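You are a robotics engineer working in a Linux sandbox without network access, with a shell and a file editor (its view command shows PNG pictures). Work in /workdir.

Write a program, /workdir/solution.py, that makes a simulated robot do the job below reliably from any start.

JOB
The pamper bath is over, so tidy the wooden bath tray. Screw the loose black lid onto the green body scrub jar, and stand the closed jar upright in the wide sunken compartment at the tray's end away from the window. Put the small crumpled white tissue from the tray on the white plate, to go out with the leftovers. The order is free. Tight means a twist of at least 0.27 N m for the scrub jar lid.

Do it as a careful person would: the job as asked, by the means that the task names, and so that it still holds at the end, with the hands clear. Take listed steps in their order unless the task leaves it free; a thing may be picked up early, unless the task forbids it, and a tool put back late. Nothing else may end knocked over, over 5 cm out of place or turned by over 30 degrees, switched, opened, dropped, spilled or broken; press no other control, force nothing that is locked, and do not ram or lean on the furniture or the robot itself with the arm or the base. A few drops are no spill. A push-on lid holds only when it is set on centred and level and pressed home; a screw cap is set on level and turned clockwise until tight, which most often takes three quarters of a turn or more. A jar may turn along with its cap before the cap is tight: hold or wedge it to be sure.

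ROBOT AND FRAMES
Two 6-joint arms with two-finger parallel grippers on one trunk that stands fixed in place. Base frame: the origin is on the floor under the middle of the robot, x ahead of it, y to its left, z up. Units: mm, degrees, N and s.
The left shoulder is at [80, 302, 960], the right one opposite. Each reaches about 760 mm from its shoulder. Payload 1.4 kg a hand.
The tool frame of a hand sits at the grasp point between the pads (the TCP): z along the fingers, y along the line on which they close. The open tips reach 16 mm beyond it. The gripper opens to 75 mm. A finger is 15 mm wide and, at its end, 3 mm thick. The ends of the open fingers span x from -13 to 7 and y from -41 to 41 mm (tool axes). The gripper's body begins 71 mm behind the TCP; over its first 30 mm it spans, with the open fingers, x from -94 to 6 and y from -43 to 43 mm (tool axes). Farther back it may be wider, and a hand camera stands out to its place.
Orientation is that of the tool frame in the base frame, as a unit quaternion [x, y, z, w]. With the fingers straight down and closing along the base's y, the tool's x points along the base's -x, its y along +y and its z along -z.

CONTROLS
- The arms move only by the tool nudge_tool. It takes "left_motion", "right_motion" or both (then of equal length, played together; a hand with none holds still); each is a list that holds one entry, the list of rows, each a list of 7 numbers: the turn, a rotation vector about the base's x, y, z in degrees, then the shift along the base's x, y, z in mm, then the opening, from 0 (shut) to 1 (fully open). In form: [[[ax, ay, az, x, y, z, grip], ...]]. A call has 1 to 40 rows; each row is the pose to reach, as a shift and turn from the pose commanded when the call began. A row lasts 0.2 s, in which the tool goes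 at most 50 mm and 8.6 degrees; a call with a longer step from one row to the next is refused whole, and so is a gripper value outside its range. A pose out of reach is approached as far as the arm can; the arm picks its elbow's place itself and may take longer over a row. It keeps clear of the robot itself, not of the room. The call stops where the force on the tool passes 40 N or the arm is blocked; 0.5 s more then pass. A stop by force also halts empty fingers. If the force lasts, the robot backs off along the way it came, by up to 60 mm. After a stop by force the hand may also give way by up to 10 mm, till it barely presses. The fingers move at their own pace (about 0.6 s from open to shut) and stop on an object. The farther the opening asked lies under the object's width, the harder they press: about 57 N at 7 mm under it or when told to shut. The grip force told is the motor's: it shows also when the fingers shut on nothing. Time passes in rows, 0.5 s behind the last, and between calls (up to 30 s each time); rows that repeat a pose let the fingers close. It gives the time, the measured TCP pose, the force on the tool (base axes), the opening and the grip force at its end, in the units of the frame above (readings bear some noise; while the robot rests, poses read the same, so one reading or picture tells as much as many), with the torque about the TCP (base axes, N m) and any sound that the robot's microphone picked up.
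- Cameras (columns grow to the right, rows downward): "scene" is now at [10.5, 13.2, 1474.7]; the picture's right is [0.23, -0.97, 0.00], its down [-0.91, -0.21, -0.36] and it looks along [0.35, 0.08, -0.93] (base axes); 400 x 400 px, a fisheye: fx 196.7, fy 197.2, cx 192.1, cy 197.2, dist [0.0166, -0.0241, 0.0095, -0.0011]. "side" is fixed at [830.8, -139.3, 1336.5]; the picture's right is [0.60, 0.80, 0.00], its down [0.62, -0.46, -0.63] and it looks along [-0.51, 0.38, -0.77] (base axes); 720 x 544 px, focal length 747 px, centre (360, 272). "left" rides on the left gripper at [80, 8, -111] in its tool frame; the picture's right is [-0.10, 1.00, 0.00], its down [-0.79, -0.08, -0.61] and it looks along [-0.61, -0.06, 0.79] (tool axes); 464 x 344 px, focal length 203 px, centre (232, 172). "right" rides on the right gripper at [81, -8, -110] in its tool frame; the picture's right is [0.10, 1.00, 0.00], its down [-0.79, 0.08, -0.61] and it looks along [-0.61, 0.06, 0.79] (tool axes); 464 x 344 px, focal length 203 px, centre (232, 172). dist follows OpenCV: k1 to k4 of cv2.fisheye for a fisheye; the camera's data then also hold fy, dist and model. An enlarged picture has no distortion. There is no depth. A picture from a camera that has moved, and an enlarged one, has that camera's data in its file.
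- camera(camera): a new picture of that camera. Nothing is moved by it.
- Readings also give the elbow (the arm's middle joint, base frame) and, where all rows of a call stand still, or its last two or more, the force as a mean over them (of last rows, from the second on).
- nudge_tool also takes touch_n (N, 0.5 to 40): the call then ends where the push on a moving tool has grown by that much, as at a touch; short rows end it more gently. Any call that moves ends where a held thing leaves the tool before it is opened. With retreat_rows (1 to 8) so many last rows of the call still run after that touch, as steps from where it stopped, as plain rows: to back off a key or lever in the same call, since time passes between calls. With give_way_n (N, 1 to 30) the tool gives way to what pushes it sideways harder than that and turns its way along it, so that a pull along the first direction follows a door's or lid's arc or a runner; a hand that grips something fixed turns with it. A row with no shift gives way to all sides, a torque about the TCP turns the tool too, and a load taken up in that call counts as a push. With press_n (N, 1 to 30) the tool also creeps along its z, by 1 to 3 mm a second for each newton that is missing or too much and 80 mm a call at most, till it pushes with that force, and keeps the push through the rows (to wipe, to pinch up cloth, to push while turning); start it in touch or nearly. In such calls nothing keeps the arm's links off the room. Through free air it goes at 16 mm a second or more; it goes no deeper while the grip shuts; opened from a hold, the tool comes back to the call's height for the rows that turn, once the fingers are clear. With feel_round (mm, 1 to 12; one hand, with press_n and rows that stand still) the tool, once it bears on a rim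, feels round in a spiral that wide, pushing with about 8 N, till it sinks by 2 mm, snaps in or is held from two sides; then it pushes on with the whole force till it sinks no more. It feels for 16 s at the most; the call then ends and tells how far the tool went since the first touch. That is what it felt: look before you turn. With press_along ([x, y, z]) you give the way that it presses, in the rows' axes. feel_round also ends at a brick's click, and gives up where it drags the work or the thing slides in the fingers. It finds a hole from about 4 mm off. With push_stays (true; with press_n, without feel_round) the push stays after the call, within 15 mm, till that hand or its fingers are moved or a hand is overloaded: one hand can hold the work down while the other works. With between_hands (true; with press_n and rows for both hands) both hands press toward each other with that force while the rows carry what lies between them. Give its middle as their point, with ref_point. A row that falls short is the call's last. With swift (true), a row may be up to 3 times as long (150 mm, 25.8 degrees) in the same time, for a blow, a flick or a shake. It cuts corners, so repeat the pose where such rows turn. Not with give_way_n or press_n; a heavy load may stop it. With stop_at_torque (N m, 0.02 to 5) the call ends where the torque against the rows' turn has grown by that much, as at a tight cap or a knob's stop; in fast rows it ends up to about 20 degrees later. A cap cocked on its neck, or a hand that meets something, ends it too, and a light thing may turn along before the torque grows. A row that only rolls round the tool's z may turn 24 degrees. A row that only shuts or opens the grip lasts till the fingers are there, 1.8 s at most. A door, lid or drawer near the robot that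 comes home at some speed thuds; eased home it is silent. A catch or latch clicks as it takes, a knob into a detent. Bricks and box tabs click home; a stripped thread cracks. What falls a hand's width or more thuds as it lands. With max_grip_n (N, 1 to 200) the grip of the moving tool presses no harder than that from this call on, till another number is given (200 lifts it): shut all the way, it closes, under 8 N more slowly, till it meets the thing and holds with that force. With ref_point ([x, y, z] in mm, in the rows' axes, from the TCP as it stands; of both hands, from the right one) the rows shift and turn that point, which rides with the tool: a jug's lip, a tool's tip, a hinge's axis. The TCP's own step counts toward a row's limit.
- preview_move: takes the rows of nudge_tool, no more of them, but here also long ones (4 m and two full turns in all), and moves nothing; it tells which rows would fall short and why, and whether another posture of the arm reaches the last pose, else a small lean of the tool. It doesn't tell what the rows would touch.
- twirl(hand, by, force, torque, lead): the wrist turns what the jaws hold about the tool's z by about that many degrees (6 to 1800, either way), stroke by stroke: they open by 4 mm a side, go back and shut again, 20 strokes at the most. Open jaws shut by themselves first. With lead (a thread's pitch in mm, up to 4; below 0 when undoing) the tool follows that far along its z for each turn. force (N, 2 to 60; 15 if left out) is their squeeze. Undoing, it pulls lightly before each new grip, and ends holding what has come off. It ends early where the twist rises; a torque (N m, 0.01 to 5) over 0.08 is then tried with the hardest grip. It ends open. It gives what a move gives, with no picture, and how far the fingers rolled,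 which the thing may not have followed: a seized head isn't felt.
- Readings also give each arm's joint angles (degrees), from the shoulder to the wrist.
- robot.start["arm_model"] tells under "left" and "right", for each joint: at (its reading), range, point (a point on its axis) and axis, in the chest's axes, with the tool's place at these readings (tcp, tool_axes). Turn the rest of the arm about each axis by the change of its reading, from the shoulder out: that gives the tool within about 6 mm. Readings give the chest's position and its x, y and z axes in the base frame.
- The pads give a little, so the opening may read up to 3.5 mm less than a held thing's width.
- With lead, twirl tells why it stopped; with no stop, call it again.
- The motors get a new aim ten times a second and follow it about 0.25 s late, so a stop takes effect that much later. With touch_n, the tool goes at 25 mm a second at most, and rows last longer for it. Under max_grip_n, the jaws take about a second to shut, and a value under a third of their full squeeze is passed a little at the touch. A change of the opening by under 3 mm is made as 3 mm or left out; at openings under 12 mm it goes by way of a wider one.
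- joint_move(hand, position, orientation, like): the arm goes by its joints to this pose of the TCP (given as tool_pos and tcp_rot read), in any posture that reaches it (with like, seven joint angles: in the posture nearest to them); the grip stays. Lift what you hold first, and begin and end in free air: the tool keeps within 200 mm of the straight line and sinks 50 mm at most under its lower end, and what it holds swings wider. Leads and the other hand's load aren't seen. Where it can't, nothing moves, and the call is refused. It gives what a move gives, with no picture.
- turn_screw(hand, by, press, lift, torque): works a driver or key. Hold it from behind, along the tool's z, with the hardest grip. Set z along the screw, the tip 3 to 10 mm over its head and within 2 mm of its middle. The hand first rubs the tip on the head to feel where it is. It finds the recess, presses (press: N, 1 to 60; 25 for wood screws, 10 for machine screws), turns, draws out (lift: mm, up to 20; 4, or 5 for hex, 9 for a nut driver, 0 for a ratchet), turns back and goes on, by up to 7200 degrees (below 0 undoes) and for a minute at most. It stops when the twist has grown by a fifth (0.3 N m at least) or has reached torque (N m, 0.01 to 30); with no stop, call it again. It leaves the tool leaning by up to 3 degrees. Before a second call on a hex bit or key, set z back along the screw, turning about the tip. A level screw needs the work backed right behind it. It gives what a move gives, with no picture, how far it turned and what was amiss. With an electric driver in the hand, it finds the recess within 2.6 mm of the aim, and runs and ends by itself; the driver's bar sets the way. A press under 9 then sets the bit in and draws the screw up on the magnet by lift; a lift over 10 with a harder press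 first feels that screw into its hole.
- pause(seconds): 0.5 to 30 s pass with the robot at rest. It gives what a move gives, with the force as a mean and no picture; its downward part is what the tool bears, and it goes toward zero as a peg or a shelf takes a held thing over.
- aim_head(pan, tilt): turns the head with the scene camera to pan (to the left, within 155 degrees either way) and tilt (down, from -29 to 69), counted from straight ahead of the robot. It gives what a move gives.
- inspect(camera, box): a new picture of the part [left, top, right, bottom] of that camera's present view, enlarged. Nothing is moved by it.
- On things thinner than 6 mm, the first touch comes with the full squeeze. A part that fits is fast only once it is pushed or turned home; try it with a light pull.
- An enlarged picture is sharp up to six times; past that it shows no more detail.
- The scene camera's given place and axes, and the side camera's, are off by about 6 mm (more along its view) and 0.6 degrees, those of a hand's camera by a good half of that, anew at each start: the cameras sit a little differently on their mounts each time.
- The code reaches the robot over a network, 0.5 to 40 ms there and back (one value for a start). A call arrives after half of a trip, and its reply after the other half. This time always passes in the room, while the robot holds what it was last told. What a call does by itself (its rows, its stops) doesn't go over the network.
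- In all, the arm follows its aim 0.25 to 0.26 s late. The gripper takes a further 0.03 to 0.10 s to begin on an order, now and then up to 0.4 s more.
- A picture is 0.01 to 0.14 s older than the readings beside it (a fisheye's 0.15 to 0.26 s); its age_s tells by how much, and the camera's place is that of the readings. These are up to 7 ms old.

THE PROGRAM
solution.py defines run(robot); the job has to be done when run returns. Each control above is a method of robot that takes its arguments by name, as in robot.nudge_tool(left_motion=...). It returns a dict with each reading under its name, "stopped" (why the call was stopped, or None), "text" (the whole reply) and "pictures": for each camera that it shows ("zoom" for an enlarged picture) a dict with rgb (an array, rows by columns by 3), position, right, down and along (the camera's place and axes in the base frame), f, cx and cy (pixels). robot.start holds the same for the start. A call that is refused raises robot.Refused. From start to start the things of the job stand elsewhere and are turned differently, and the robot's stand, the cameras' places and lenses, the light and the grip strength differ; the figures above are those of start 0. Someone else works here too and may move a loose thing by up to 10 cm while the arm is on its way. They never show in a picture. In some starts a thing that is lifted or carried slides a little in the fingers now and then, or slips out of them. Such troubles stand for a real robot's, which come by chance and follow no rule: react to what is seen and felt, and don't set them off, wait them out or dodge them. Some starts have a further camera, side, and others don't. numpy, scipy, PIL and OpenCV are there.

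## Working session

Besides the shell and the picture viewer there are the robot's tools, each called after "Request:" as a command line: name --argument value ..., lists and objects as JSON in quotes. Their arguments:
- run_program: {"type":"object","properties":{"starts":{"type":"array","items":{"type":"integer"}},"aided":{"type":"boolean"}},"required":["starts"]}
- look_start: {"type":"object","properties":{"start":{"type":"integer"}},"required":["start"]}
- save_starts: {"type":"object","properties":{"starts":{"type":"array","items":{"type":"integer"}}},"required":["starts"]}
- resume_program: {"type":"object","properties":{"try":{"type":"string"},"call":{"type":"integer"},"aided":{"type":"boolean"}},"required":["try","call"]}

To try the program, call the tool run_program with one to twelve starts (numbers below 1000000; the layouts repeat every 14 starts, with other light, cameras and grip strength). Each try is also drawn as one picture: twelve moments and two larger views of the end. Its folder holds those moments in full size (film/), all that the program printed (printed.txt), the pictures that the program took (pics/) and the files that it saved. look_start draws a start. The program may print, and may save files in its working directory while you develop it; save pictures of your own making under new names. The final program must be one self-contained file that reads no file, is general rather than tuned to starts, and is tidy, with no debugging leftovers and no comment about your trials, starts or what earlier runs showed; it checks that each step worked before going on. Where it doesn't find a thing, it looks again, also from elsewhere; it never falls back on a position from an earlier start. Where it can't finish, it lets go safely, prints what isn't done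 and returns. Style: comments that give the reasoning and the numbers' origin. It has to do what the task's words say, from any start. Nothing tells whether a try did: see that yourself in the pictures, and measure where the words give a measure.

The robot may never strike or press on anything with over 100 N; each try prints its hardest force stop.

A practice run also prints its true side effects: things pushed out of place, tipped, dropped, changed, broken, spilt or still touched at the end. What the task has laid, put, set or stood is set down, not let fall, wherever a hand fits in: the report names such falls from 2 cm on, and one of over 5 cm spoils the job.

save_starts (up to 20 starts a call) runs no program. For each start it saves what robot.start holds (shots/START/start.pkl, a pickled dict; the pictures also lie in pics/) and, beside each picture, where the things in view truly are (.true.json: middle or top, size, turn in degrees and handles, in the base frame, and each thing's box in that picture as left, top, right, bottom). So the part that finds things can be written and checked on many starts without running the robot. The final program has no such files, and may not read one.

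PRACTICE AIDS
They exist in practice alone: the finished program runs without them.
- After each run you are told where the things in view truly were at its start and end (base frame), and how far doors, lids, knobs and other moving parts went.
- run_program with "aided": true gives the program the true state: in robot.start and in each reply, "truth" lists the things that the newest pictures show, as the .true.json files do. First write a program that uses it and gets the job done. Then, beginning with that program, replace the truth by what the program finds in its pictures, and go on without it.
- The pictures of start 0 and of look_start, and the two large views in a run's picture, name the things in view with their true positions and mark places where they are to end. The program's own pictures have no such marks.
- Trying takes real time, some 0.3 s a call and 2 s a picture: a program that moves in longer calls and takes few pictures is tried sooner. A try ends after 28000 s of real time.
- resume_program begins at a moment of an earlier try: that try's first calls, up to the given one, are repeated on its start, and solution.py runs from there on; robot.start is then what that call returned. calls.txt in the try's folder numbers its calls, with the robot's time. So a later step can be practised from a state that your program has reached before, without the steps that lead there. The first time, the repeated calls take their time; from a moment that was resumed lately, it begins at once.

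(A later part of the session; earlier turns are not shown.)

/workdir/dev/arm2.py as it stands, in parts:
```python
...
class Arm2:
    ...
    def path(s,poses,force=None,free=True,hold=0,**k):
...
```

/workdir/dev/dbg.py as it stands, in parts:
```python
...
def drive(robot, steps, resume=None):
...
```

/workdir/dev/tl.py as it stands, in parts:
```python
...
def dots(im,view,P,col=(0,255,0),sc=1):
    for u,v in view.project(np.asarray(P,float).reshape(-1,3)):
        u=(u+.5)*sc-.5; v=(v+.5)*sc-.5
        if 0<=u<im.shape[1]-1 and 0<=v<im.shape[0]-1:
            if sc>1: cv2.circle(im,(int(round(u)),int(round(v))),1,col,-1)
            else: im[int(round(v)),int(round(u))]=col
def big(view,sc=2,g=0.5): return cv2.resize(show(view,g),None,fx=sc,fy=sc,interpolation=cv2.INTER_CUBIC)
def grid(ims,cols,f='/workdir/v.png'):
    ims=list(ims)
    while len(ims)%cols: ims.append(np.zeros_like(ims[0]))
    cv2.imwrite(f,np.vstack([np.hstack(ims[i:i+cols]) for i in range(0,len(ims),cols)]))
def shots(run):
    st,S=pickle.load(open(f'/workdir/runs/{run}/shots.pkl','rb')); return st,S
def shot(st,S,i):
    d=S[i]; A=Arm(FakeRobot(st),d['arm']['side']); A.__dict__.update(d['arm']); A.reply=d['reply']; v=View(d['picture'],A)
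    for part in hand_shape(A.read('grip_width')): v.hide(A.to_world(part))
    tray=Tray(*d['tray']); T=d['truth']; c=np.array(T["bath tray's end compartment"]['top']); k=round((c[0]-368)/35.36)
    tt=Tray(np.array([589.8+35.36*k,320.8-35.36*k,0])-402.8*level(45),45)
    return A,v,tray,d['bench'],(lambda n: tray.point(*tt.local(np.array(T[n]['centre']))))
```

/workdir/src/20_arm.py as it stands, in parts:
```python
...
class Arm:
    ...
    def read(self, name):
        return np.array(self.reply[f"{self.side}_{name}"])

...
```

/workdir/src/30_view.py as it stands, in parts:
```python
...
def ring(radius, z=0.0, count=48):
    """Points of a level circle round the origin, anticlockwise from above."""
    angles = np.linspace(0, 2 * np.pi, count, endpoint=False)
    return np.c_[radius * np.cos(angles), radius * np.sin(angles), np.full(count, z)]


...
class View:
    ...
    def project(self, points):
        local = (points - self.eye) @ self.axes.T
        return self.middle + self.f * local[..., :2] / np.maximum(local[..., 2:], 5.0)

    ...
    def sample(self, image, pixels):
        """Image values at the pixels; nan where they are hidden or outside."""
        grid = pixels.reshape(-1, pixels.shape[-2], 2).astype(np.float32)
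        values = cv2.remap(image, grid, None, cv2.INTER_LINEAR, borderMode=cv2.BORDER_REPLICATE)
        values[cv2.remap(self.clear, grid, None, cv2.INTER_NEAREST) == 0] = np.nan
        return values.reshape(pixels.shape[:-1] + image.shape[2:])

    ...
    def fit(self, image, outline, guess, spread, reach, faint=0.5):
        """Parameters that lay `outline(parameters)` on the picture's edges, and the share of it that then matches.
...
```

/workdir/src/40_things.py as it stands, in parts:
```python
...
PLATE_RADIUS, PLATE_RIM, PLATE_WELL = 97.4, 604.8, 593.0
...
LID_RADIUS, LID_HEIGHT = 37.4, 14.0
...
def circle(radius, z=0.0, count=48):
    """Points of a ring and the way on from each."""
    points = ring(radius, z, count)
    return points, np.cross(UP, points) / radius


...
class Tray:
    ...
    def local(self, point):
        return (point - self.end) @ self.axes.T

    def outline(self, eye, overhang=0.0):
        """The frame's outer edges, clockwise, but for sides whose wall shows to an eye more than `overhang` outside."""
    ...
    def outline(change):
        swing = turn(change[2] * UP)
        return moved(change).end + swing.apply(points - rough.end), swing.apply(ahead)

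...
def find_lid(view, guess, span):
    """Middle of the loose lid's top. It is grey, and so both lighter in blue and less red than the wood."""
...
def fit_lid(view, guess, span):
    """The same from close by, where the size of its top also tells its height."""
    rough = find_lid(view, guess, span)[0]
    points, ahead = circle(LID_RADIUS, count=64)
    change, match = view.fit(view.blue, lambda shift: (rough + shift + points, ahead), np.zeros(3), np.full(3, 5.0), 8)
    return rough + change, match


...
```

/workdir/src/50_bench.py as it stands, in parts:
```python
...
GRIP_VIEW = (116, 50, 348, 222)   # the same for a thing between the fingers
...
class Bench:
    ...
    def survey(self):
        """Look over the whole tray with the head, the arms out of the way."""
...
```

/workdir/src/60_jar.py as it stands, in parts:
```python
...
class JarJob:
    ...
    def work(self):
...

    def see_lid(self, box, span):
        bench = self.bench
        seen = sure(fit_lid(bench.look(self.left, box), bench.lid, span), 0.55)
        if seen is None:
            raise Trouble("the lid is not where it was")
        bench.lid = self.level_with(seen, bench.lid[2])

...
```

```bash
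cd /workdir; cat dev/dbg.py dev/r1.py dev/tl.py dev/sv.py
```

```text
# ================= development only =================
import pickle, sys, traceback
np.set_printoptions(precision=1, suppress=True, linewidth=200)
class Spy:
    def __init__(s, robot):
        s.r, s.start, s.Refused, s.n, s.truth, s.shots = robot, robot.start, robot.Refused, 0, {}, []
        s.note(robot.start)
    def note(s, rep):
        for t in rep.get('truth') or []: s.truth[t['name']] = t
    def __getattr__(s, name):
        if name.startswith('__'): raise AttributeError(name)
        f = getattr(s.r, name)
        def call(**kw):
            rep = f(**kw); s.n += 1; s.note(rep); s.last = rep
            if rep.get('stopped'): print('   STOP', name, rep['stopped'])
            for line in rep['text'].split('\n'):
                if any(w in line.lower() for w in ('sound', 'heard', 'thud', 'click', 'crack', 'slid', 'slip')): print('   TEXT', s.n, line[:200])
            return rep
        return call
SPY = None; BENCH = None; SHOTS = []
def true_tray():
    c = np.array(SPY.truth["bath tray's end compartment"]['top']); k = round((c[0] - 368) / 35.36)
    return Tray(np.array([589.8 + 35.36 * k, 320.8 - 35.36 * k, 0]) - 402.8 * level(45), 45)
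def tru(name):
    t = SPY.truth.get(name)
    return 'n/a' if not t or "bath tray's end compartment" not in SPY.truth else f"{true_tray().local(np.array(t['centre']))} t{t['tilt']} y{t['yaw']:.0f}"
def loc(p): return None if p is None or BENCH.tray is None else BENCH.tray.local(p)
def armtxt(A): return f"{A.side[0].upper()} {loc(A.position)} h{A.heading:.0f} w{A.read('grip_width'):.1f} F{A.read('ft_force')} Tz{A.read('ft_torque')[2]:.2f}"
_look = Bench.seen
def seen(self, arm, picture):
    v = _look(self, arm, picture)
    if not SHOTS or SHOTS[-1]['picture'] is not picture:
        SHOTS.append(dict(picture=picture, n=SPY.n, where=sys._getframe(2).f_code.co_name))
        if VERBOSE: print(f"  [{len(SHOTS)-1}] {SHOTS[-1]['where']}", armtxt(arm), '| jar', tru('body scrub jar'), 'lid', tru('scrub jar lid')) if 'take' != SHOTS[-1]['where'] != 'put' else print(f"  [{len(SHOTS)-1}]", armtxt(arm), '| tis', tru('crumpled tissue'), 'wr', tru('crumpled wrapper'))
    SHOTS[-1].update(arm={k: x for k, x in arm.__dict__.items() if k not in ('robot', 'reply')}, reply={k: x for k, x in arm.reply.items() if k != 'pictures'}, truth=dict(SPY.truth), bench={k: x for k, x in self.__dict__.items() if k in ('plate', 'jar', 'lid', 'tissue', 'glass')}, tray=(self.tray.end, self.tray.heading))
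    SHOTS[-1]['arm'].pop('chain')
    return v
Bench.seen = seen
_cor = Arm.correct
def correct(self, r, s):
    _cor(self, r, s)
    if VERBOSE and np.any(r): print('     corr', r, s, 'skew', self.skew.as_rotvec(degrees=True), f"m{sys._getframe(1).f_locals.get('match', 0):.2f}")
Arm.correct = correct
def wrapfind(name):
    f = globals()[name]
    def g(*a, **k):
        r = f(*a, **k)
        if VERBOSE and BENCH.tray is not None: print('     ' + name, loc(r[0]), f'{r[1]:.2f}')
        return r
    globals()[name] = g
for _n in ('find_mouth', 'fit_lid', 'find_tissue'): wrapfind(_n)
_fl = fit_label
def fit_label(view, guess, axis, span):
    r = _fl(view, guess, axis, span)
    if VERBOSE: print('     fit_label', loc(r[0][0]) - loc(guess), (r[0][1] - axis) * 57, f'{r[1]:.2f}')
    return r
_tw = Arm.twist
def twist(self, p, a):
    r = _tw(self, p, a)
    if VERBOSE: print(f'{r:.2f}', end=' ' if self.side == 'left' else f' h{BENCH.left.heading:.0f} | ')
    return r
Arm.twist = twist
def plain(o): return {k: (('tray', v.end, v.heading) if isinstance(v, Tray) else {a: b for a, b in v.items() if a != 'pictures'} if k == 'reply' else v) for k, v in o.__dict__.items() if k not in ('robot', 'left', 'right', 'bench', 'chain')}
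def drive(robot, steps, resume=None):
    global SPY, BENCH
    base = 0
    if resume:
        state = pickle.load(open(f'/workdir/runs/{resume[0]}/{resume[1]}.pkl', 'rb')); base = state['n']
        SPY = Spy(robot); SPY.start = state['start']; SPY.n = base; SPY.truth = state['truth']
    else: SPY = Spy(robot)
    BENCH = Bench(SPY); jobs = [JarJob(BENCH)] + ([TissueJob(BENCH)] if 'TissueJob' in globals() else [])
    objs = [BENCH, BENCH.left, BENCH.right] + jobs
    if resume:
        for o, d in zip(objs, state['objs']): o.__dict__.update({k: Tray(*v[1:]) if isinstance(v, tuple) and v and isinstance(v[0], str) else v for k, v in d.items()})
    try:
        for name, step in steps:
            step(BENCH, *jobs)
            print(f'== {name} call {SPY.n} t{BENCH.left.reply["time_s"]}', armtxt(BENCH.left), '| jar', tru('body scrub jar'), 'lid', tru('scrub jar lid'))
            pickle.dump(dict(n=SPY.n, start=SPY.start, truth=SPY.truth, objs=[plain(o) for o in objs]), open(name + '.pkl', 'wb'))
    except Exception:
        print(traceback.format_exc()[-700:]); print(armtxt(BENCH.left), armtxt(BENCH.right))
        SPY.camera(camera='left'); print('jar', tru('body scrub jar'), 'lid', tru('scrub jar lid'))
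    pickle.dump((SPY.start, SHOTS), open('shots.pkl', 'wb'))
VERBOSE = True
def s0(b, j, t):
    b.calibrate(b.left); b.calibrate(b.right); b.survey(); print('lens', b.left.lens, b.right.lens, loc(b.jar), loc(b.lid), loc(b.tissue)); b.overlook()
def m(name): return (name, lambda b, j, t: getattr(j, name)())
def run(robot):
    drive(robot, [('survey', s0)] + [m(n) for n in 'move_jar take_lid put_lid start_thread tighten stand_jar'.split()] + [('survey2', lambda b, j, t: b.survey()), ('tissue', lambda b, j, t: t.work()), ('survey3', lambda b, j, t: b.survey())])
    print(' ' * 2500)
# offline harness: loads src into one namespace
import glob,pickle,time,sys
for f in sorted(glob.glob('/workdir/src/*.py')): exec(compile(open(f).read(),f,'exec'))
np.set_printoptions(precision=1,suppress=True,linewidth=170)
STARTS=(5,22,7,0,34,11); S2=np.sqrt(.5)
class FakeRobot:
    def __init__(s,st): s.start=st
def loadlog(s,run='024'):
    st,log=pickle.load(open(f'/workdir/runs/{run}_start{s}/log.pkl','rb'))
    T={t['name']:t for t in st['truth']}
    k=round((T["bath tray's end compartment"]['top'][0]-368)/35.36)
    c=np.array([589.8+35.36*k,320.8-35.36*k,0])
    return st,log,T,c
def show(view,g=0.5): return np.ascontiguousarray((255*(view.rgb/255)**g).astype(np.uint8)[...,::-1])
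def dots(im,view,P,col=(0,255,0),sc=1):
    for u,v in view.project(np.asarray(P,float).reshape(-1,3)):
        u=(u+.5)*sc-.5; v=(v+.5)*sc-.5
        if 0<=u<im.shape[1]-1 and 0<=v<im.shape[0]-1:
            if sc>1: cv2.circle(im,(int(round(u)),int(round(v))),1,col,-1)
            else: im[int(round(v)),int(round(u))]=col
def big(view,sc=2,g=0.5): return cv2.resize(show(view,g),None,fx=sc,fy=sc,interpolation=cv2.INTER_CUBIC)
def grid(ims,cols,f='/workdir/v.png'):
    ims=list(ims)
    while len(ims)%cols: ims.append(np.zeros_like(ims[0]))
    cv2.imwrite(f,np.vstack([np.hstack(ims[i:i+cols]) for i in range(0,len(ims),cols)]))
def shots(run):
    st,S=pickle.load(open(f'/workdir/runs/{run}/shots.pkl','rb')); return st,S
def shot(st,S,i):
    d=S[i]; A=Arm(FakeRobot(st),d['arm']['side']); A.__dict__.update(d['arm']); A.reply=d['reply']; v=View(d['picture'],A)
    for part in hand_shape(A.read('grip_width')): v.hide(A.to_world(part))
    tray=Tray(*d['tray']); T=d['truth']; c=np.array(T["bath tray's end compartment"]['top']); k=round((c[0]-368)/35.36)
    tt=Tray(np.array([589.8+35.36*k,320.8-35.36*k,0])-402.8*level(45),45)
    return A,v,tray,d['bench'],(lambda n: tray.point(*tt.local(np.array(T[n]['centre']))))
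from tl import *
# sv.py run cols i j k ... : shows shots with the tray outline
st,S=shots(sys.argv[1]); ims=[]
for i in map(int,sys.argv[3:]):
    A,v,tray,b,tru=shot(st,S,i); im=show(v); dots(im,v,tray.outline(v.eye)[0]); dots(im,v,b['plate']+ring(PLATE_RADIUS))
    im=cv2.resize(im,(464,344)); cv2.putText(im,f"{i} {S[i]['where']}",(3,12),0,.45,(0,255,255)); ims.append(im)
grid(ims,int(sys.argv[2]))
```

```bash
cd /workdir; grep -v '^ *$' runs/035_start0/printed.txt | cut -c1-260; cd dev; python3 sv.py 035_start0 3 8 9 10
```

```text
     find_tissue [-77.9 480.9 604. ] 0.78
lens [  85.1   10.7 -116.8] [  76.7   -7.6 -112.3] [-59.6 192.3 588. ] [ 48.4 197.3 602. ] [-77.9 480.9 604. ]
  [0] overlook L [ 10.6 190.7 770.4] h-45 w75.0 F[-3.9  2.8  1. ] Tz0.06 | jar [-59.4 192.4 629. ] t0 y-152 lid [ 50.2 198.7 595. ] t0 y-45
     corr [ 0.5 -3.   1.5] [-13.8   1.9   4.8] skew [ 0.5 -3.   1.5] m0.91
== survey call 8 t13.0 L [ -0.4 182.3 775.2] h-44 w75.0 F[-3.9  2.8  1. ] Tz0.06 | jar [-59.4 192.4 629. ] t0 y-152 lid [ 50.2 198.7 595. ] t0 y-45
  [1] move_jar L [-59.2 192.  715. ] h-45 w75.0 F[ 0.7 -2.5  1.3] Tz0.06 | jar [-59.4 192.4 629. ] t0 y-152 lid [ 50.2 198.7 595. ] t0 y-45
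     corr [ 0.4  0.1 -0.4] [-1.6  1.   0.6] skew [ 0.9 -2.9  1.1] m0.94
  [2] move_jar L [-61.  191.6 715.6] h-46 w75.0 F[ 0.7 -2.5  1.3] Tz0.06 | jar [-59.4 192.4 629. ] t0 y-152 lid [ 50.2 198.7 595. ] t0 y-45
     find_mouth [-61.1 192.4 671. ] 0.69
  [3] move_jar L [-62.1 192.2 693.7] h-45 w75.0 F[-2.8  0.1  1.8] Tz-0.02 | jar [-59.4 192.4 629. ] t0 y-152 lid [ 50.2 198.7 595. ] t0 y-45
     corr [ 0.2  0.  -0. ] [-0.5  0.3  0.7] skew [ 1.1 -2.9  1. ] m0.93
  [4] move_jar L [-62.6 192.1 694.3] h-45 w75.0 F[-2.8  0.1  1.8] Tz-0.02 | jar [-59.4 192.4 629. ] t0 y-152 lid [ 50.2 198.7 595. ] t0 y-45
     find_mouth [-61.  192.2 670.8] 0.75
  [5] move_jar L [  0.7  88.8 694.6] h-45 w67.0 F[-2.9  3.7 -1.2] Tz-0.08 | jar [  3.5  87.  649. ] t1 y-152 lid [ 50.2 198.7 595. ] t0 y-45
     corr [-0.8 -0.8  0.6] [-3.1 -2.5 -0.1] skew [ 0.3 -3.7  1.6] m0.92
  [6] move_jar L [  3.7  88.3 697.2] h-45 w75.0 F[ 2.8 -1.7 -2.5] Tz0.03 | jar [  2.1  89.8 611. ] t0 y-153 lid [ 50.2 198.7 595. ] t0 y-45
     find_mouth [ -2.2  88.1 653.2] 0.77
== move_jar call 27 t39.8 L [  3.7  88.3 695.9] h-45 w75.0 F[ 2.8 -1.7 -2.5] Tz0.03 | jar [  2.1  89.8 611. ] t0 y-153 lid [ 50.2 198.7 595. ] t0 y-45
  [7] take_lid L [ 21.3 197.6 671.9] h-45 w75.0 F[-3.2 -0.1  2.1] Tz0.04 | jar [  2.1  89.8 611. ] t0 y-153 lid [ 50.2 198.7 595. ] t0 y-45
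     corr [-0.1  0.4 -0.5] [1.4 1.1 0.6] skew [ 0.1 -3.3  1.2] m0.88
  [8] see_lid L [ 21.5 199.4 672.5] h-45 w75.0 F[-3.2 -0.1  2.1] Tz0.04 | jar [  2.1  89.8 611. ] t0 y-153 lid [ 50.2 198.7 595. ] t0 y-45
     fit_lid [ 46.9 199.2 603. ] 0.81
  [9] see_lid L [ 18.7 199.1 628. ] h-45 w75.0 F[-3.1  1.2  2.1] Tz-0.03 | jar [  2.1  89.8 611. ] t0 y-153 lid [ 50.2 198.7 595. ] t0 y-45
     fit_lid [ 46.3 198.2 602. ] 0.78
  [10] see_lid L [ 49.2 199.5 607.3] h-45 w73.6 F[-2.8  1.   2.7] Tz-0.05 | jar [  2.1  89.8 611. ] t0 y-153 lid [ 60.8 200.9 595. ] t0 y-44
     fit_lid [ 56.6 200.  601.8] 0.48
Traceback (most recent call last):
  File "solution.py", line 1211, in drive
    step(BENCH, *jobs)
    ~~~~^^^^^^^^^^^^^^
  File "solution.py", line 1221, in <lambda>
    def m(name): return (name, lambda b, j, t: getattr(j, name)())
                                               ~~~~~~~~~~~~~~~~^^
  File "solution.py", line 914, in take_lid
    self.see_lid(GRIP_VIEW, 12)
    ~~~~~~~~~~~~^^^^^^^^^^^^^^^
  File "solution.py", line 897, in see_lid
    raise Trouble("the lid is not where it was")
<run_path>.Trouble: the lid is not where it was
L [ 49.2 199.5 607.3] h-45 w73.6 F[-2.8  1.   2.7] Tz-0.05 R [ 270.6 -210.8  850.3] h20 w75.0 F[ 2.6  1.7 -0.9] Tz-0.04
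jar [  2.1  89.8 611. ] t0 y-153 lid [ 60.8 200.9 595. ] t0 y-44
```

View /workdir/v.png

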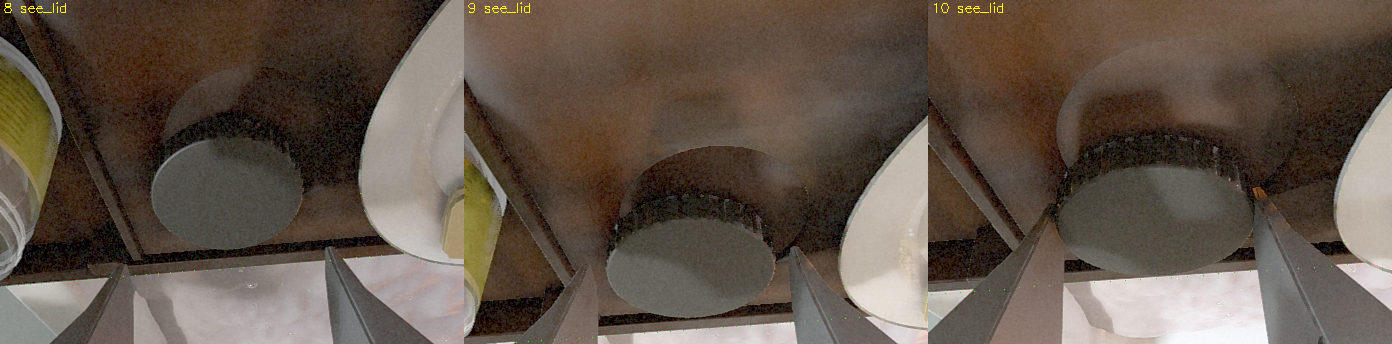

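```bash
cd /workdir/dev; ls ../runs | tr '\n' ' '; cat > w1.py <<'E'
from tl import *
def fit_lid2(view, guess, span):
    rough = find_lid(view, guess, span)[0]
    shades = cv2.GaussianBlur(np.sqrt(view.rgb + 3), (0, 0), 1.0)
    own = np.nanmedian(view.sample(shades, view.project(rough + np.vstack([ring(12),ring(24)]))), 0)
    off = shades - own
    grey = off.mean(2, keepdims=True)
    like = -np.sqrt(grey[...,0]**2 + 9*((off-grey)**2).mean(2))
    points, ahead = circle(LID_RADIUS, count=64)
    change, match = view.fit(like.astype(np.float32), lambda shift: (rough + shift + points, ahead), np.zeros(3), np.full(3, 5.0), 8, faint=0.3)
    return rough + change, match, like
ims=[]
import os
for run in sorted(os.listdir('../runs')):
    if not os.path.exists(f'../runs/{run}/shots.pkl'): continue
    st,S=shots(run)
    for i,d in enumerate(S):
        if d['where'] in('see_lid',):
            A,v,tray,b,tru=shot(st,S,i); t=tru('scrub jar lid')+[0,0,7]
            p,m=fit_lid(v,b['lid'],12); q,m2,like=fit_lid2(v,b['lid'],12)
            print(run,i,tray.local(p)-tray.local(t),round(m,2),tray.local(q)-tray.local(t),round(m2,2))
            im=cv2.cvtColor(np.clip(255+like*60,0,255).astype(np.uint8),cv2.COLOR_GRAY2BGR); dots(im,v,q+ring(LID_RADIUS),(0,0,255)); ims.append(cv2.resize(im,(464,344)))
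grid(ims[-6:],3)
E
python3 w1.py
```

```text
002_start0 003_start0 004_start0 004_start3 004_start5 005_start0 005_start3 006_start0 007_start0 008_start0 009_start0 010_start0 011_start0 012_start0 013_start0 014_start0 015_start0 016_start0 017_start0 018_start0 019_start0 020_start0 021_start0 022_start22 022_start5 023_start22 023_start5 023_start7 024_start0 024_start11 024_start22 024_start34 024_start5 024_start7 025_start0 026_start0 026_start3 026_start34 027_start3 028_start3 029_start3 030_start3 031_start3 032_start3 033_start3 034_start0 035_start0 034_start0 9 [-3.9  0.1  1.5] 0.81 [-4.6 -0.2  1.9] 0.91
034_start0 11 [-6.3 -1.5  2.7] 0.75 [-7.1 -1.7  3.3] 0.73
035_start0 8 [-3.3  0.5  1. ] 0.81 [-4.1  0.3  1.6] 0.84
035_start0 9 [-3.9 -0.5  0. ] 0.78 [-5.5 -0.6  1.2] 0.66
035_start0 10 [-4.2 -0.9 -0.2] 0.48 [-7.   0.2  2.1] 0.55
```

View /workdir/v.png

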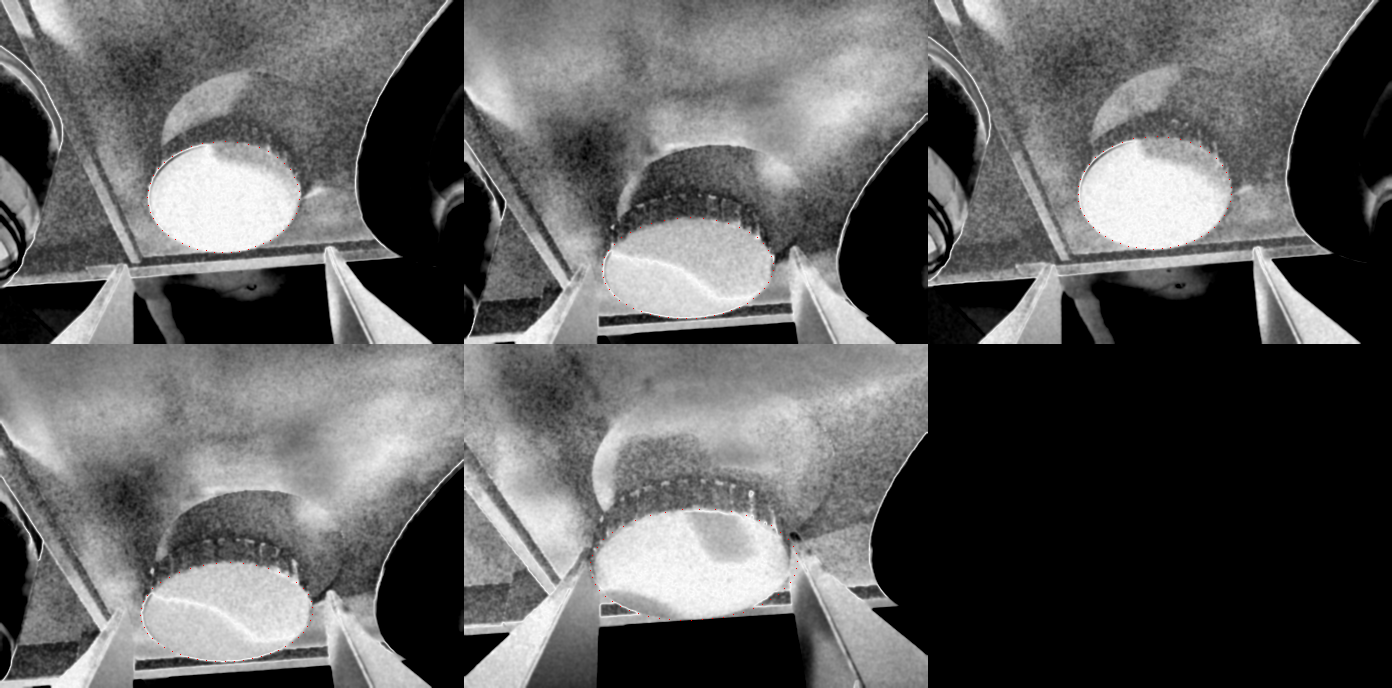

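```bash
cd /workdir; python3 - <<'E'
import re
p='src/60_jar.py'; s=open(p).read()
s=s.replace("def see_lid(self, box, span):","def see_lid(self, box, span, enough=0.55):").replace("bench.lid, span), 0.55)","bench.lid, span), enough)").replace("self.see_lid(GRIP_VIEW, 12)","self.see_lid(GRIP_VIEW, 16, 0.25)")
open(p,'w').write(s)
E
cat > dev/r5.py <<'E'
VERBOSE = True
def m(name): return (name, lambda b, j, t: getattr(j, name)())
def run(robot):
    drive(robot, [m(n) for n in 'take_lid put_lid start_thread tighten stand_jar'.split()] + [('survey2', lambda b, j, t: b.survey()), ('tissue', lambda b, j, t: t.work()), ('survey3', lambda b, j, t: b.survey())], resume=('035_start0','move_jar'))
    print(' ' * 2500)
E
./build r5
```

```text
1222 solution.py
```

Request:
resume_program --try "035_start0" --call 27 --aided true

```text
start 0: the program ran to its end; ended at 205 s after 82 calls; force stops 0; side effects: none; picture: runs/036_start0/film.png
truly, at the start (base frame, mm): body scrub jar middle [399.0, 214.0, 629.0], turned -152.0 degrees; bath tray's end compartment top [368.0, 99.0, 570.0], turned -45.0 degrees; crumpled tissue middle [594.0, 436.0, 604.0], turned -15.0 degrees; snack plate middle [573.0, 273.0, 598.0], turned -45.0 degrees; scrub jar lid middle [481.0, 141.0, 595.0], turned -45.0 degrees; crumpled wrapper middle [560.0, 399.0, 599.0], turned -35.0 degrees; orange slice middle [651.0, 404.0, 733.0], turned -52.0 degrees; wine glass middle [662.0, 416.0, 697.0], turned -45.0 degrees; lime slice middle [662.0, 416.0, 721.0], turned -50.0 degrees; cheese slice middle [606.0, 235.0, 606.0], turned -33.0 degrees; chocolate bar middle [621.0, 306.0, 604.0], turned -56.0 degrees; cheese slice middle [605.0, 236.0, 602.0], turned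 -38.0 degrees; bath tray middle [590.0, 321.0, 580.0], turned -45.0 degrees
truly, at the end (base frame, mm): body scrub jar middle [371.0, 98.0, 611.0], turned 119.0 degrees; bath tray's end compartment top [368.0, 99.0, 570.0], turned -45.0 degrees; crumpled tissue middle [594.0, 436.0, 604.0], turned -15.0 degrees; snack plate middle [573.0, 273.0, 598.0], turned -45.0 degrees; crumpled wrapper middle [560.0, 399.0, 599.0], turned -35.0 degrees; orange slice middle [651.0, 404.0, 733.0], turned -52.0 degrees; lime slice middle [662.0, 416.0, 721.0], turned -50.0 degrees; wine glass middle [662.0, 416.0, 697.0], turned -45.0 degrees; orange slice middle [672.0, 426.0, 722.0], turned -44.0 degrees; bath tray middle [590.0, 321.0, 580.0], turned -45.0 degrees; chocolate bar middle [621.0, 306.0, 604.0], turned -56.0 degrees; cheese slice middle [606.0, 235.0, 606.0], turned -33.0 degrees; cheese slice middle [605.0, 236.0, 602.0], turned -38.0 degrees; soap bar middle [752.0, 397.0, 610.0], turned -48.0 degrees; soap dish middle [752.0, 397.0, 593.0], turned -48.0 degrees; rolled flannel middle [774.0, 482.0, 612.0], its own corners [[710.0, 524.0, 623.0], [727.0, 534.0, 617.0], [748.0, 551.0, 590.0], [735.0, 543.0, 590.0]], 15% lying open
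truly, parts that move: wire book rest turns from 0 (shut) to 35 (open) degrees: -0 at the start, -0 to -0 on the way, -0 at the end
```

```bash
cd /workdir; grep -v '^ *$' runs/036_start0/printed.txt | cut -c1-330
```

```text
  [0] take_lid L [ 21.  197.3 671.8] h-45 w75.0 F[-2.4  0.7  2.1] Tz-0.02 | jar [  2.1  89.8 611. ] t0 y-153 lid [ 50.2 198.7 595. ] t0 y-45
     corr [-0.2  0.5 -0.5] [1.3 1.4 0.6] skew [ 0.1 -3.2  1.2] m0.88
  [1] see_lid L [ 20.9 199.3 672.5] h-46 w75.0 F[-2.4  0.7  2.1] Tz-0.02 | jar [  2.1  89.8 611. ] t0 y-153 lid [ 50.2 198.7 595. ] t0 y-45
     fit_lid [ 46.9 199.1 603. ] 0.81
  [2] see_lid L [ 18.7 199.5 629.2] h-45 w75.0 F[-3.2  0.5  2.9] Tz-0.01 | jar [  2.1  89.8 611. ] t0 y-153 lid [ 50.2 198.7 595. ] t0 y-45
     fit_lid [ 45.6 199.5 602.3] 0.75
  [3] see_lid L [ 49.3 201.1 607.8] h-45 w73.6 F[-1.2  0.5  2.2] Tz-0.01 | jar [  2.1  89.8 611. ] t0 y-153 lid [ 62.2 202.3 595. ] t0 y-44
     fit_lid [ 58.  201.7 601.6] 0.50
== take_lid call 38 t55.5 L [ 49.5 202.3 637.1] h-45 w73.6 F[ 2.8 -1.7 -2.8] Tz0.01 | jar [  2.1  89.8 611. ] t0 y-153 lid [ 62.2 202.3 623. ] t0 y-44
  [4] put_lid L [ 28.2  87.7 693. ] h-45 w73.6 F[ 2.8 -0.8 -2.2] Tz-0.03 | jar [  2.1  89.8 611. ] t0 y-153 lid [ 41.7  87.  680. ] t1 y-44
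     corr [ 0.1 -0.4  0.7] [-2.2 -2.9  1.7] skew [ 0.2 -3.6  1.8] m0.96
     find_mouth [ -1.5  87.7 653.2] 0.81
  [5] put_lid L [ 28.7  84.1 693.5] h-45 w73.6 F[ 2.8 -0.8 -2.2] Tz-0.03 | jar [  2.1  89.8 611. ] t0 y-153 lid [ 41.7  87.  680. ] t1 y-44
== put_lid call 48 t76.6 L [ -4.9  87.4 664.4] h-45 w73.6 F[-0.5  0.8  7.3] Tz0.01 | jar [  7.8  89.8 612. ] t1 y-151 lid [  8.5  90.5 651. ] t1 y-45
== start_thread call 50 t90.9 L [  3.9  95.6 663.1] h-136 w73.6 F[-4.6  1.4 11.4] Tz0.06 | jar [  4.2  90.5 611. ] t0 y-74 lid [  4.2  90.5 649. ] t0 y-137
  [6] swing_jar L [-13.4 108.4 706.5] h54 w73.6 F[-1.3  0.  -2.2] Tz0.02 | jar [ -6.4 111.  653. ] t18 y118 lid [-11.3 121.7 689. ] t18 y52
     corr [ 1.3 -0.5 -0.6] [ 5.   1.4 -0.8] skew [ 1.4 -4.1  1.2] m0.94
  [7] hold_jar R [ 43.4  -7.4 641.9] h68 w75.0 F[-0.4 -1.2  1.9] Tz0.02 | jar [ -7.1 111.8 652. ] t18 y118 lid [-12.  120.9 688. ] t18 y53
     fit_label [-2.7 20.2  8.4] [-0.5 -2.3  0.7] 0.77
     corr [-1.7  0.4  0.1] [-12.2 -15.7  -4.5] skew [-1.7  0.4  0.1] m0.77
  [8] hold_jar R [ 25.3  39.3 643.6] h68 w75.0 F[0.3 0.7 0. ] Tz0.01 | jar [ -7.1 111.8 652. ] t17 y118 lid [-12.  120.9 688. ] t17 y53
     fit_label [ 1.  -0.1  1.7] [-0.7 -2.3  0.7] 0.66
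     corr [-1.7  0.5  0. ] [-0.4  1.5  0.1] skew [-3.4  0.9  0.1] m0.66
0.14 -0.02 h45 | 0.14 -0.06 h36 | 0.10 -0.05 h27 | 0.07 -0.06 h18 | 0.16 -0.04 h9 | 0.16 -0.08 h-0 | 0.14 -0.04 h-9 | 0.20 -0.03 h-18 | 0.25 -0.09 h-27 | 0.41 -0.18 h-35 | 0.45 -0.23 h-38 | 0.57 -0.31 h-41 | 0.61 -0.32 h-44 | 0.57 -0.38 h-48 | 0.84 -0.61 h-50 | == tighten call 87 t160.7 L [-21.4 129.2 698.8] h-50 w73.6 F[-1.5 -0
  [9] swing_jar L [ -9.4  88.7 709.5] h-45 w73.6 F[ 0.   1.1 -6.4] Tz-0.04 | jar [  0.7  87.  659. ] t2 y120 lid [  0.7  88.4 696. ] t3 y-44
     corr [-1.2  0.6  0.5] [-4.7  1.   1.5] skew [ 0.2 -3.5  1.8] m0.95
== stand_jar call 96 t176.6 L [-19.6  90.2 684.8] h-45 w75.0 F[ 0.7 -2.4 -2.1] Tz0.01 | jar [  2.8  90.5 611. ] t0 y119 lid [  2.8  90.5 647. ] t0 y-44
     find_tissue [-81.4 481.5 604. ] 0.83
== survey2 call 102 t188.5 L [-361.   317.2  877.8] h20 w75.0 F[-2.9 -2.7  0. ] Tz0.01 | jar [  2.8  90.5 611. ] t0 y119 lid [  2.8  90.5 647. ] t0 y-44
  [10] overlook L [  7.3 190.7 770.5] h-45 w75.0 F[-4.3  1.6  0.4] Tz0.07 | jar [  2.8  90.5 611. ] t0 y119 lid [  2.8  90.5 647. ] t0 y-44
     corr [ 0.4  0.3 -0.4] [ 3.9  1.1 -0. ] skew [ 0.6 -3.2  1.3] m0.97
  [11] L [-130.8  447.5  694.1] h-10 w54.0 F[-0.9  0.8  3. ] Tz0.01 | tis [-78.5 487.2 604. ] t0 y-15 wr [-76.4 437.  599. ] t0 y-35
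     corr [-0.8  1.8 -0.6] [ 3.   3.3 -2.9] skew [-0.2 -1.4  0.7] m0.63
     find_tissue [-95.6 474.4 604. ] 0.41
~~~^^^^^^^^^^^^^^
  File "solution.py", line 1221, in <lambda>
    drive(robot, [m(n) for n in 'take_lid put_lid start_thread tighten stand_jar'.split()] + [('survey2', lambda b, j, t: b.survey()), ('tissue', lambda b, j, t: t.work()), ('survey3', lambda b, j, t: b.survey())], resume=('035_start0','move_jar'))
                                                                                                                                                                  ~~~~~~^^
  File "solution.py", line 1079, in work
    self.take()
    ~~~~~~~~~^^
  File "solution.py", line 1109, in take
    raise Trouble("the tissue is not where it was")
<run_path>.Trouble: the tissue is not where it was
L [-131.1  452.   691.2] h-11 w54.0 F[-0.9  0.8  3. ] Tz0.01 R [ 280.4 -200.8  845.4] h20 w75.0 F[-3.5  0.8  0.7] Tz0.00
jar [  2.8  90.5 611. ] t0 y119 lid [  2.8  90.5 647. ] t0 y-44
```

View /workdir/runs/036_start0/film.png

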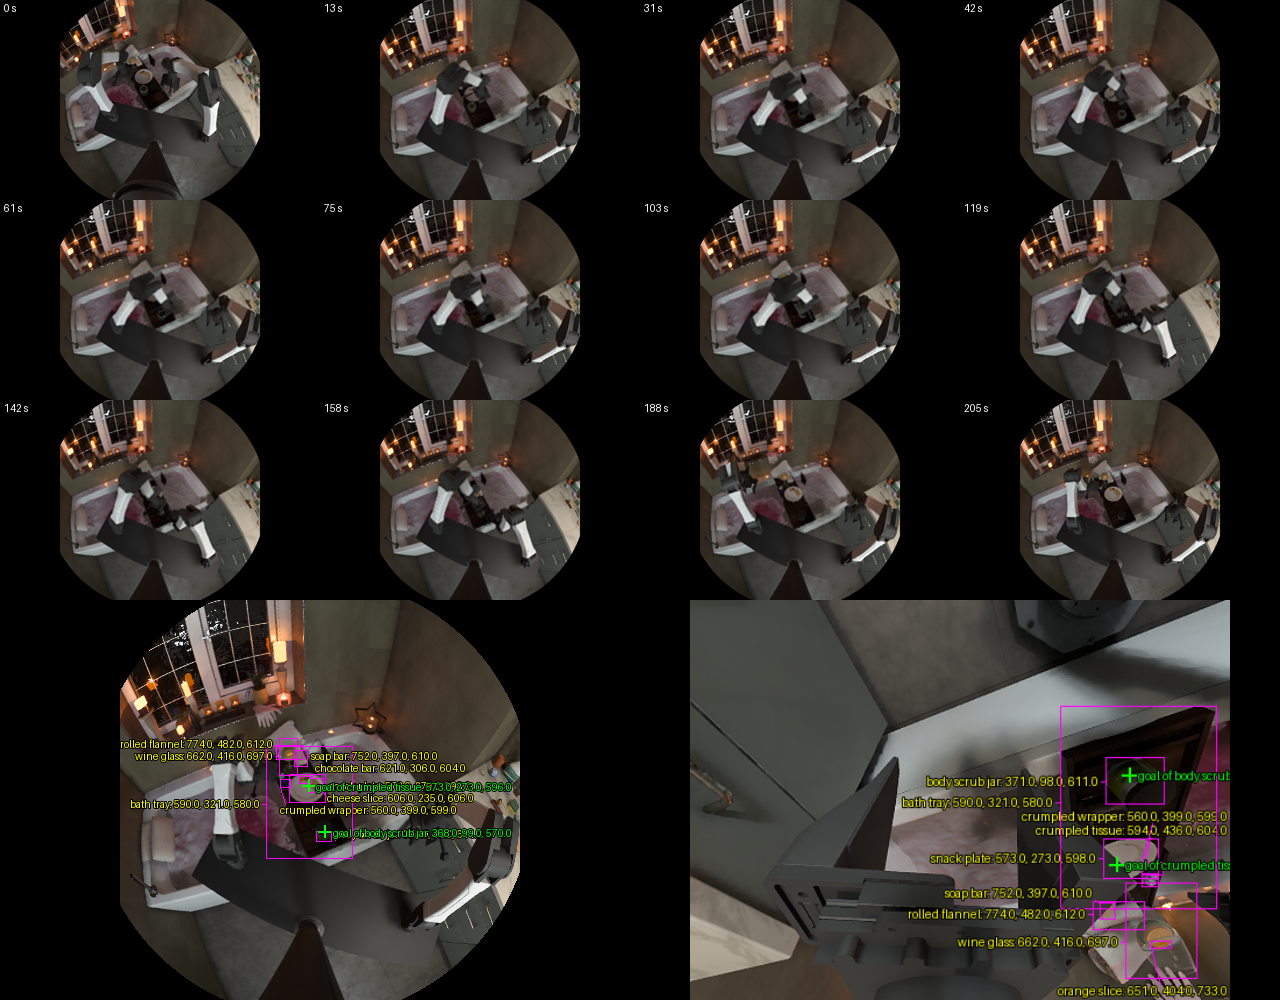

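```bash
cd /workdir; grep 'tighten call' runs/036_start0/printed.txt | cut -c280-; cd dev; python3 - <<'E'
from tl import *
st,S=shots('036_start0')
ims=[]
for i in (10,11):
    A,v,tray,b,tru=shot(st,S,i); im=big(v,2); dots(im,v,tray.outline(v.eye)[0],sc=2); dots(im,v,b['plate']+ring(PLATE_RADIUS),sc=2); dots(im,v,tru('crumpled tissue')+ring(15),(0,0,255),sc=2); ims.append(im)
grid(ims,2)
E
```

```text
7 t160.7 L [-21.4 129.2 698.8] h-50 w73.6 F[-1.5 -0.3 -1.6] Tz0.08 | jar [ -7.1 116.  653. ] t18 y117 lid [-12.7 125.9 688. ] t18 y-47
```

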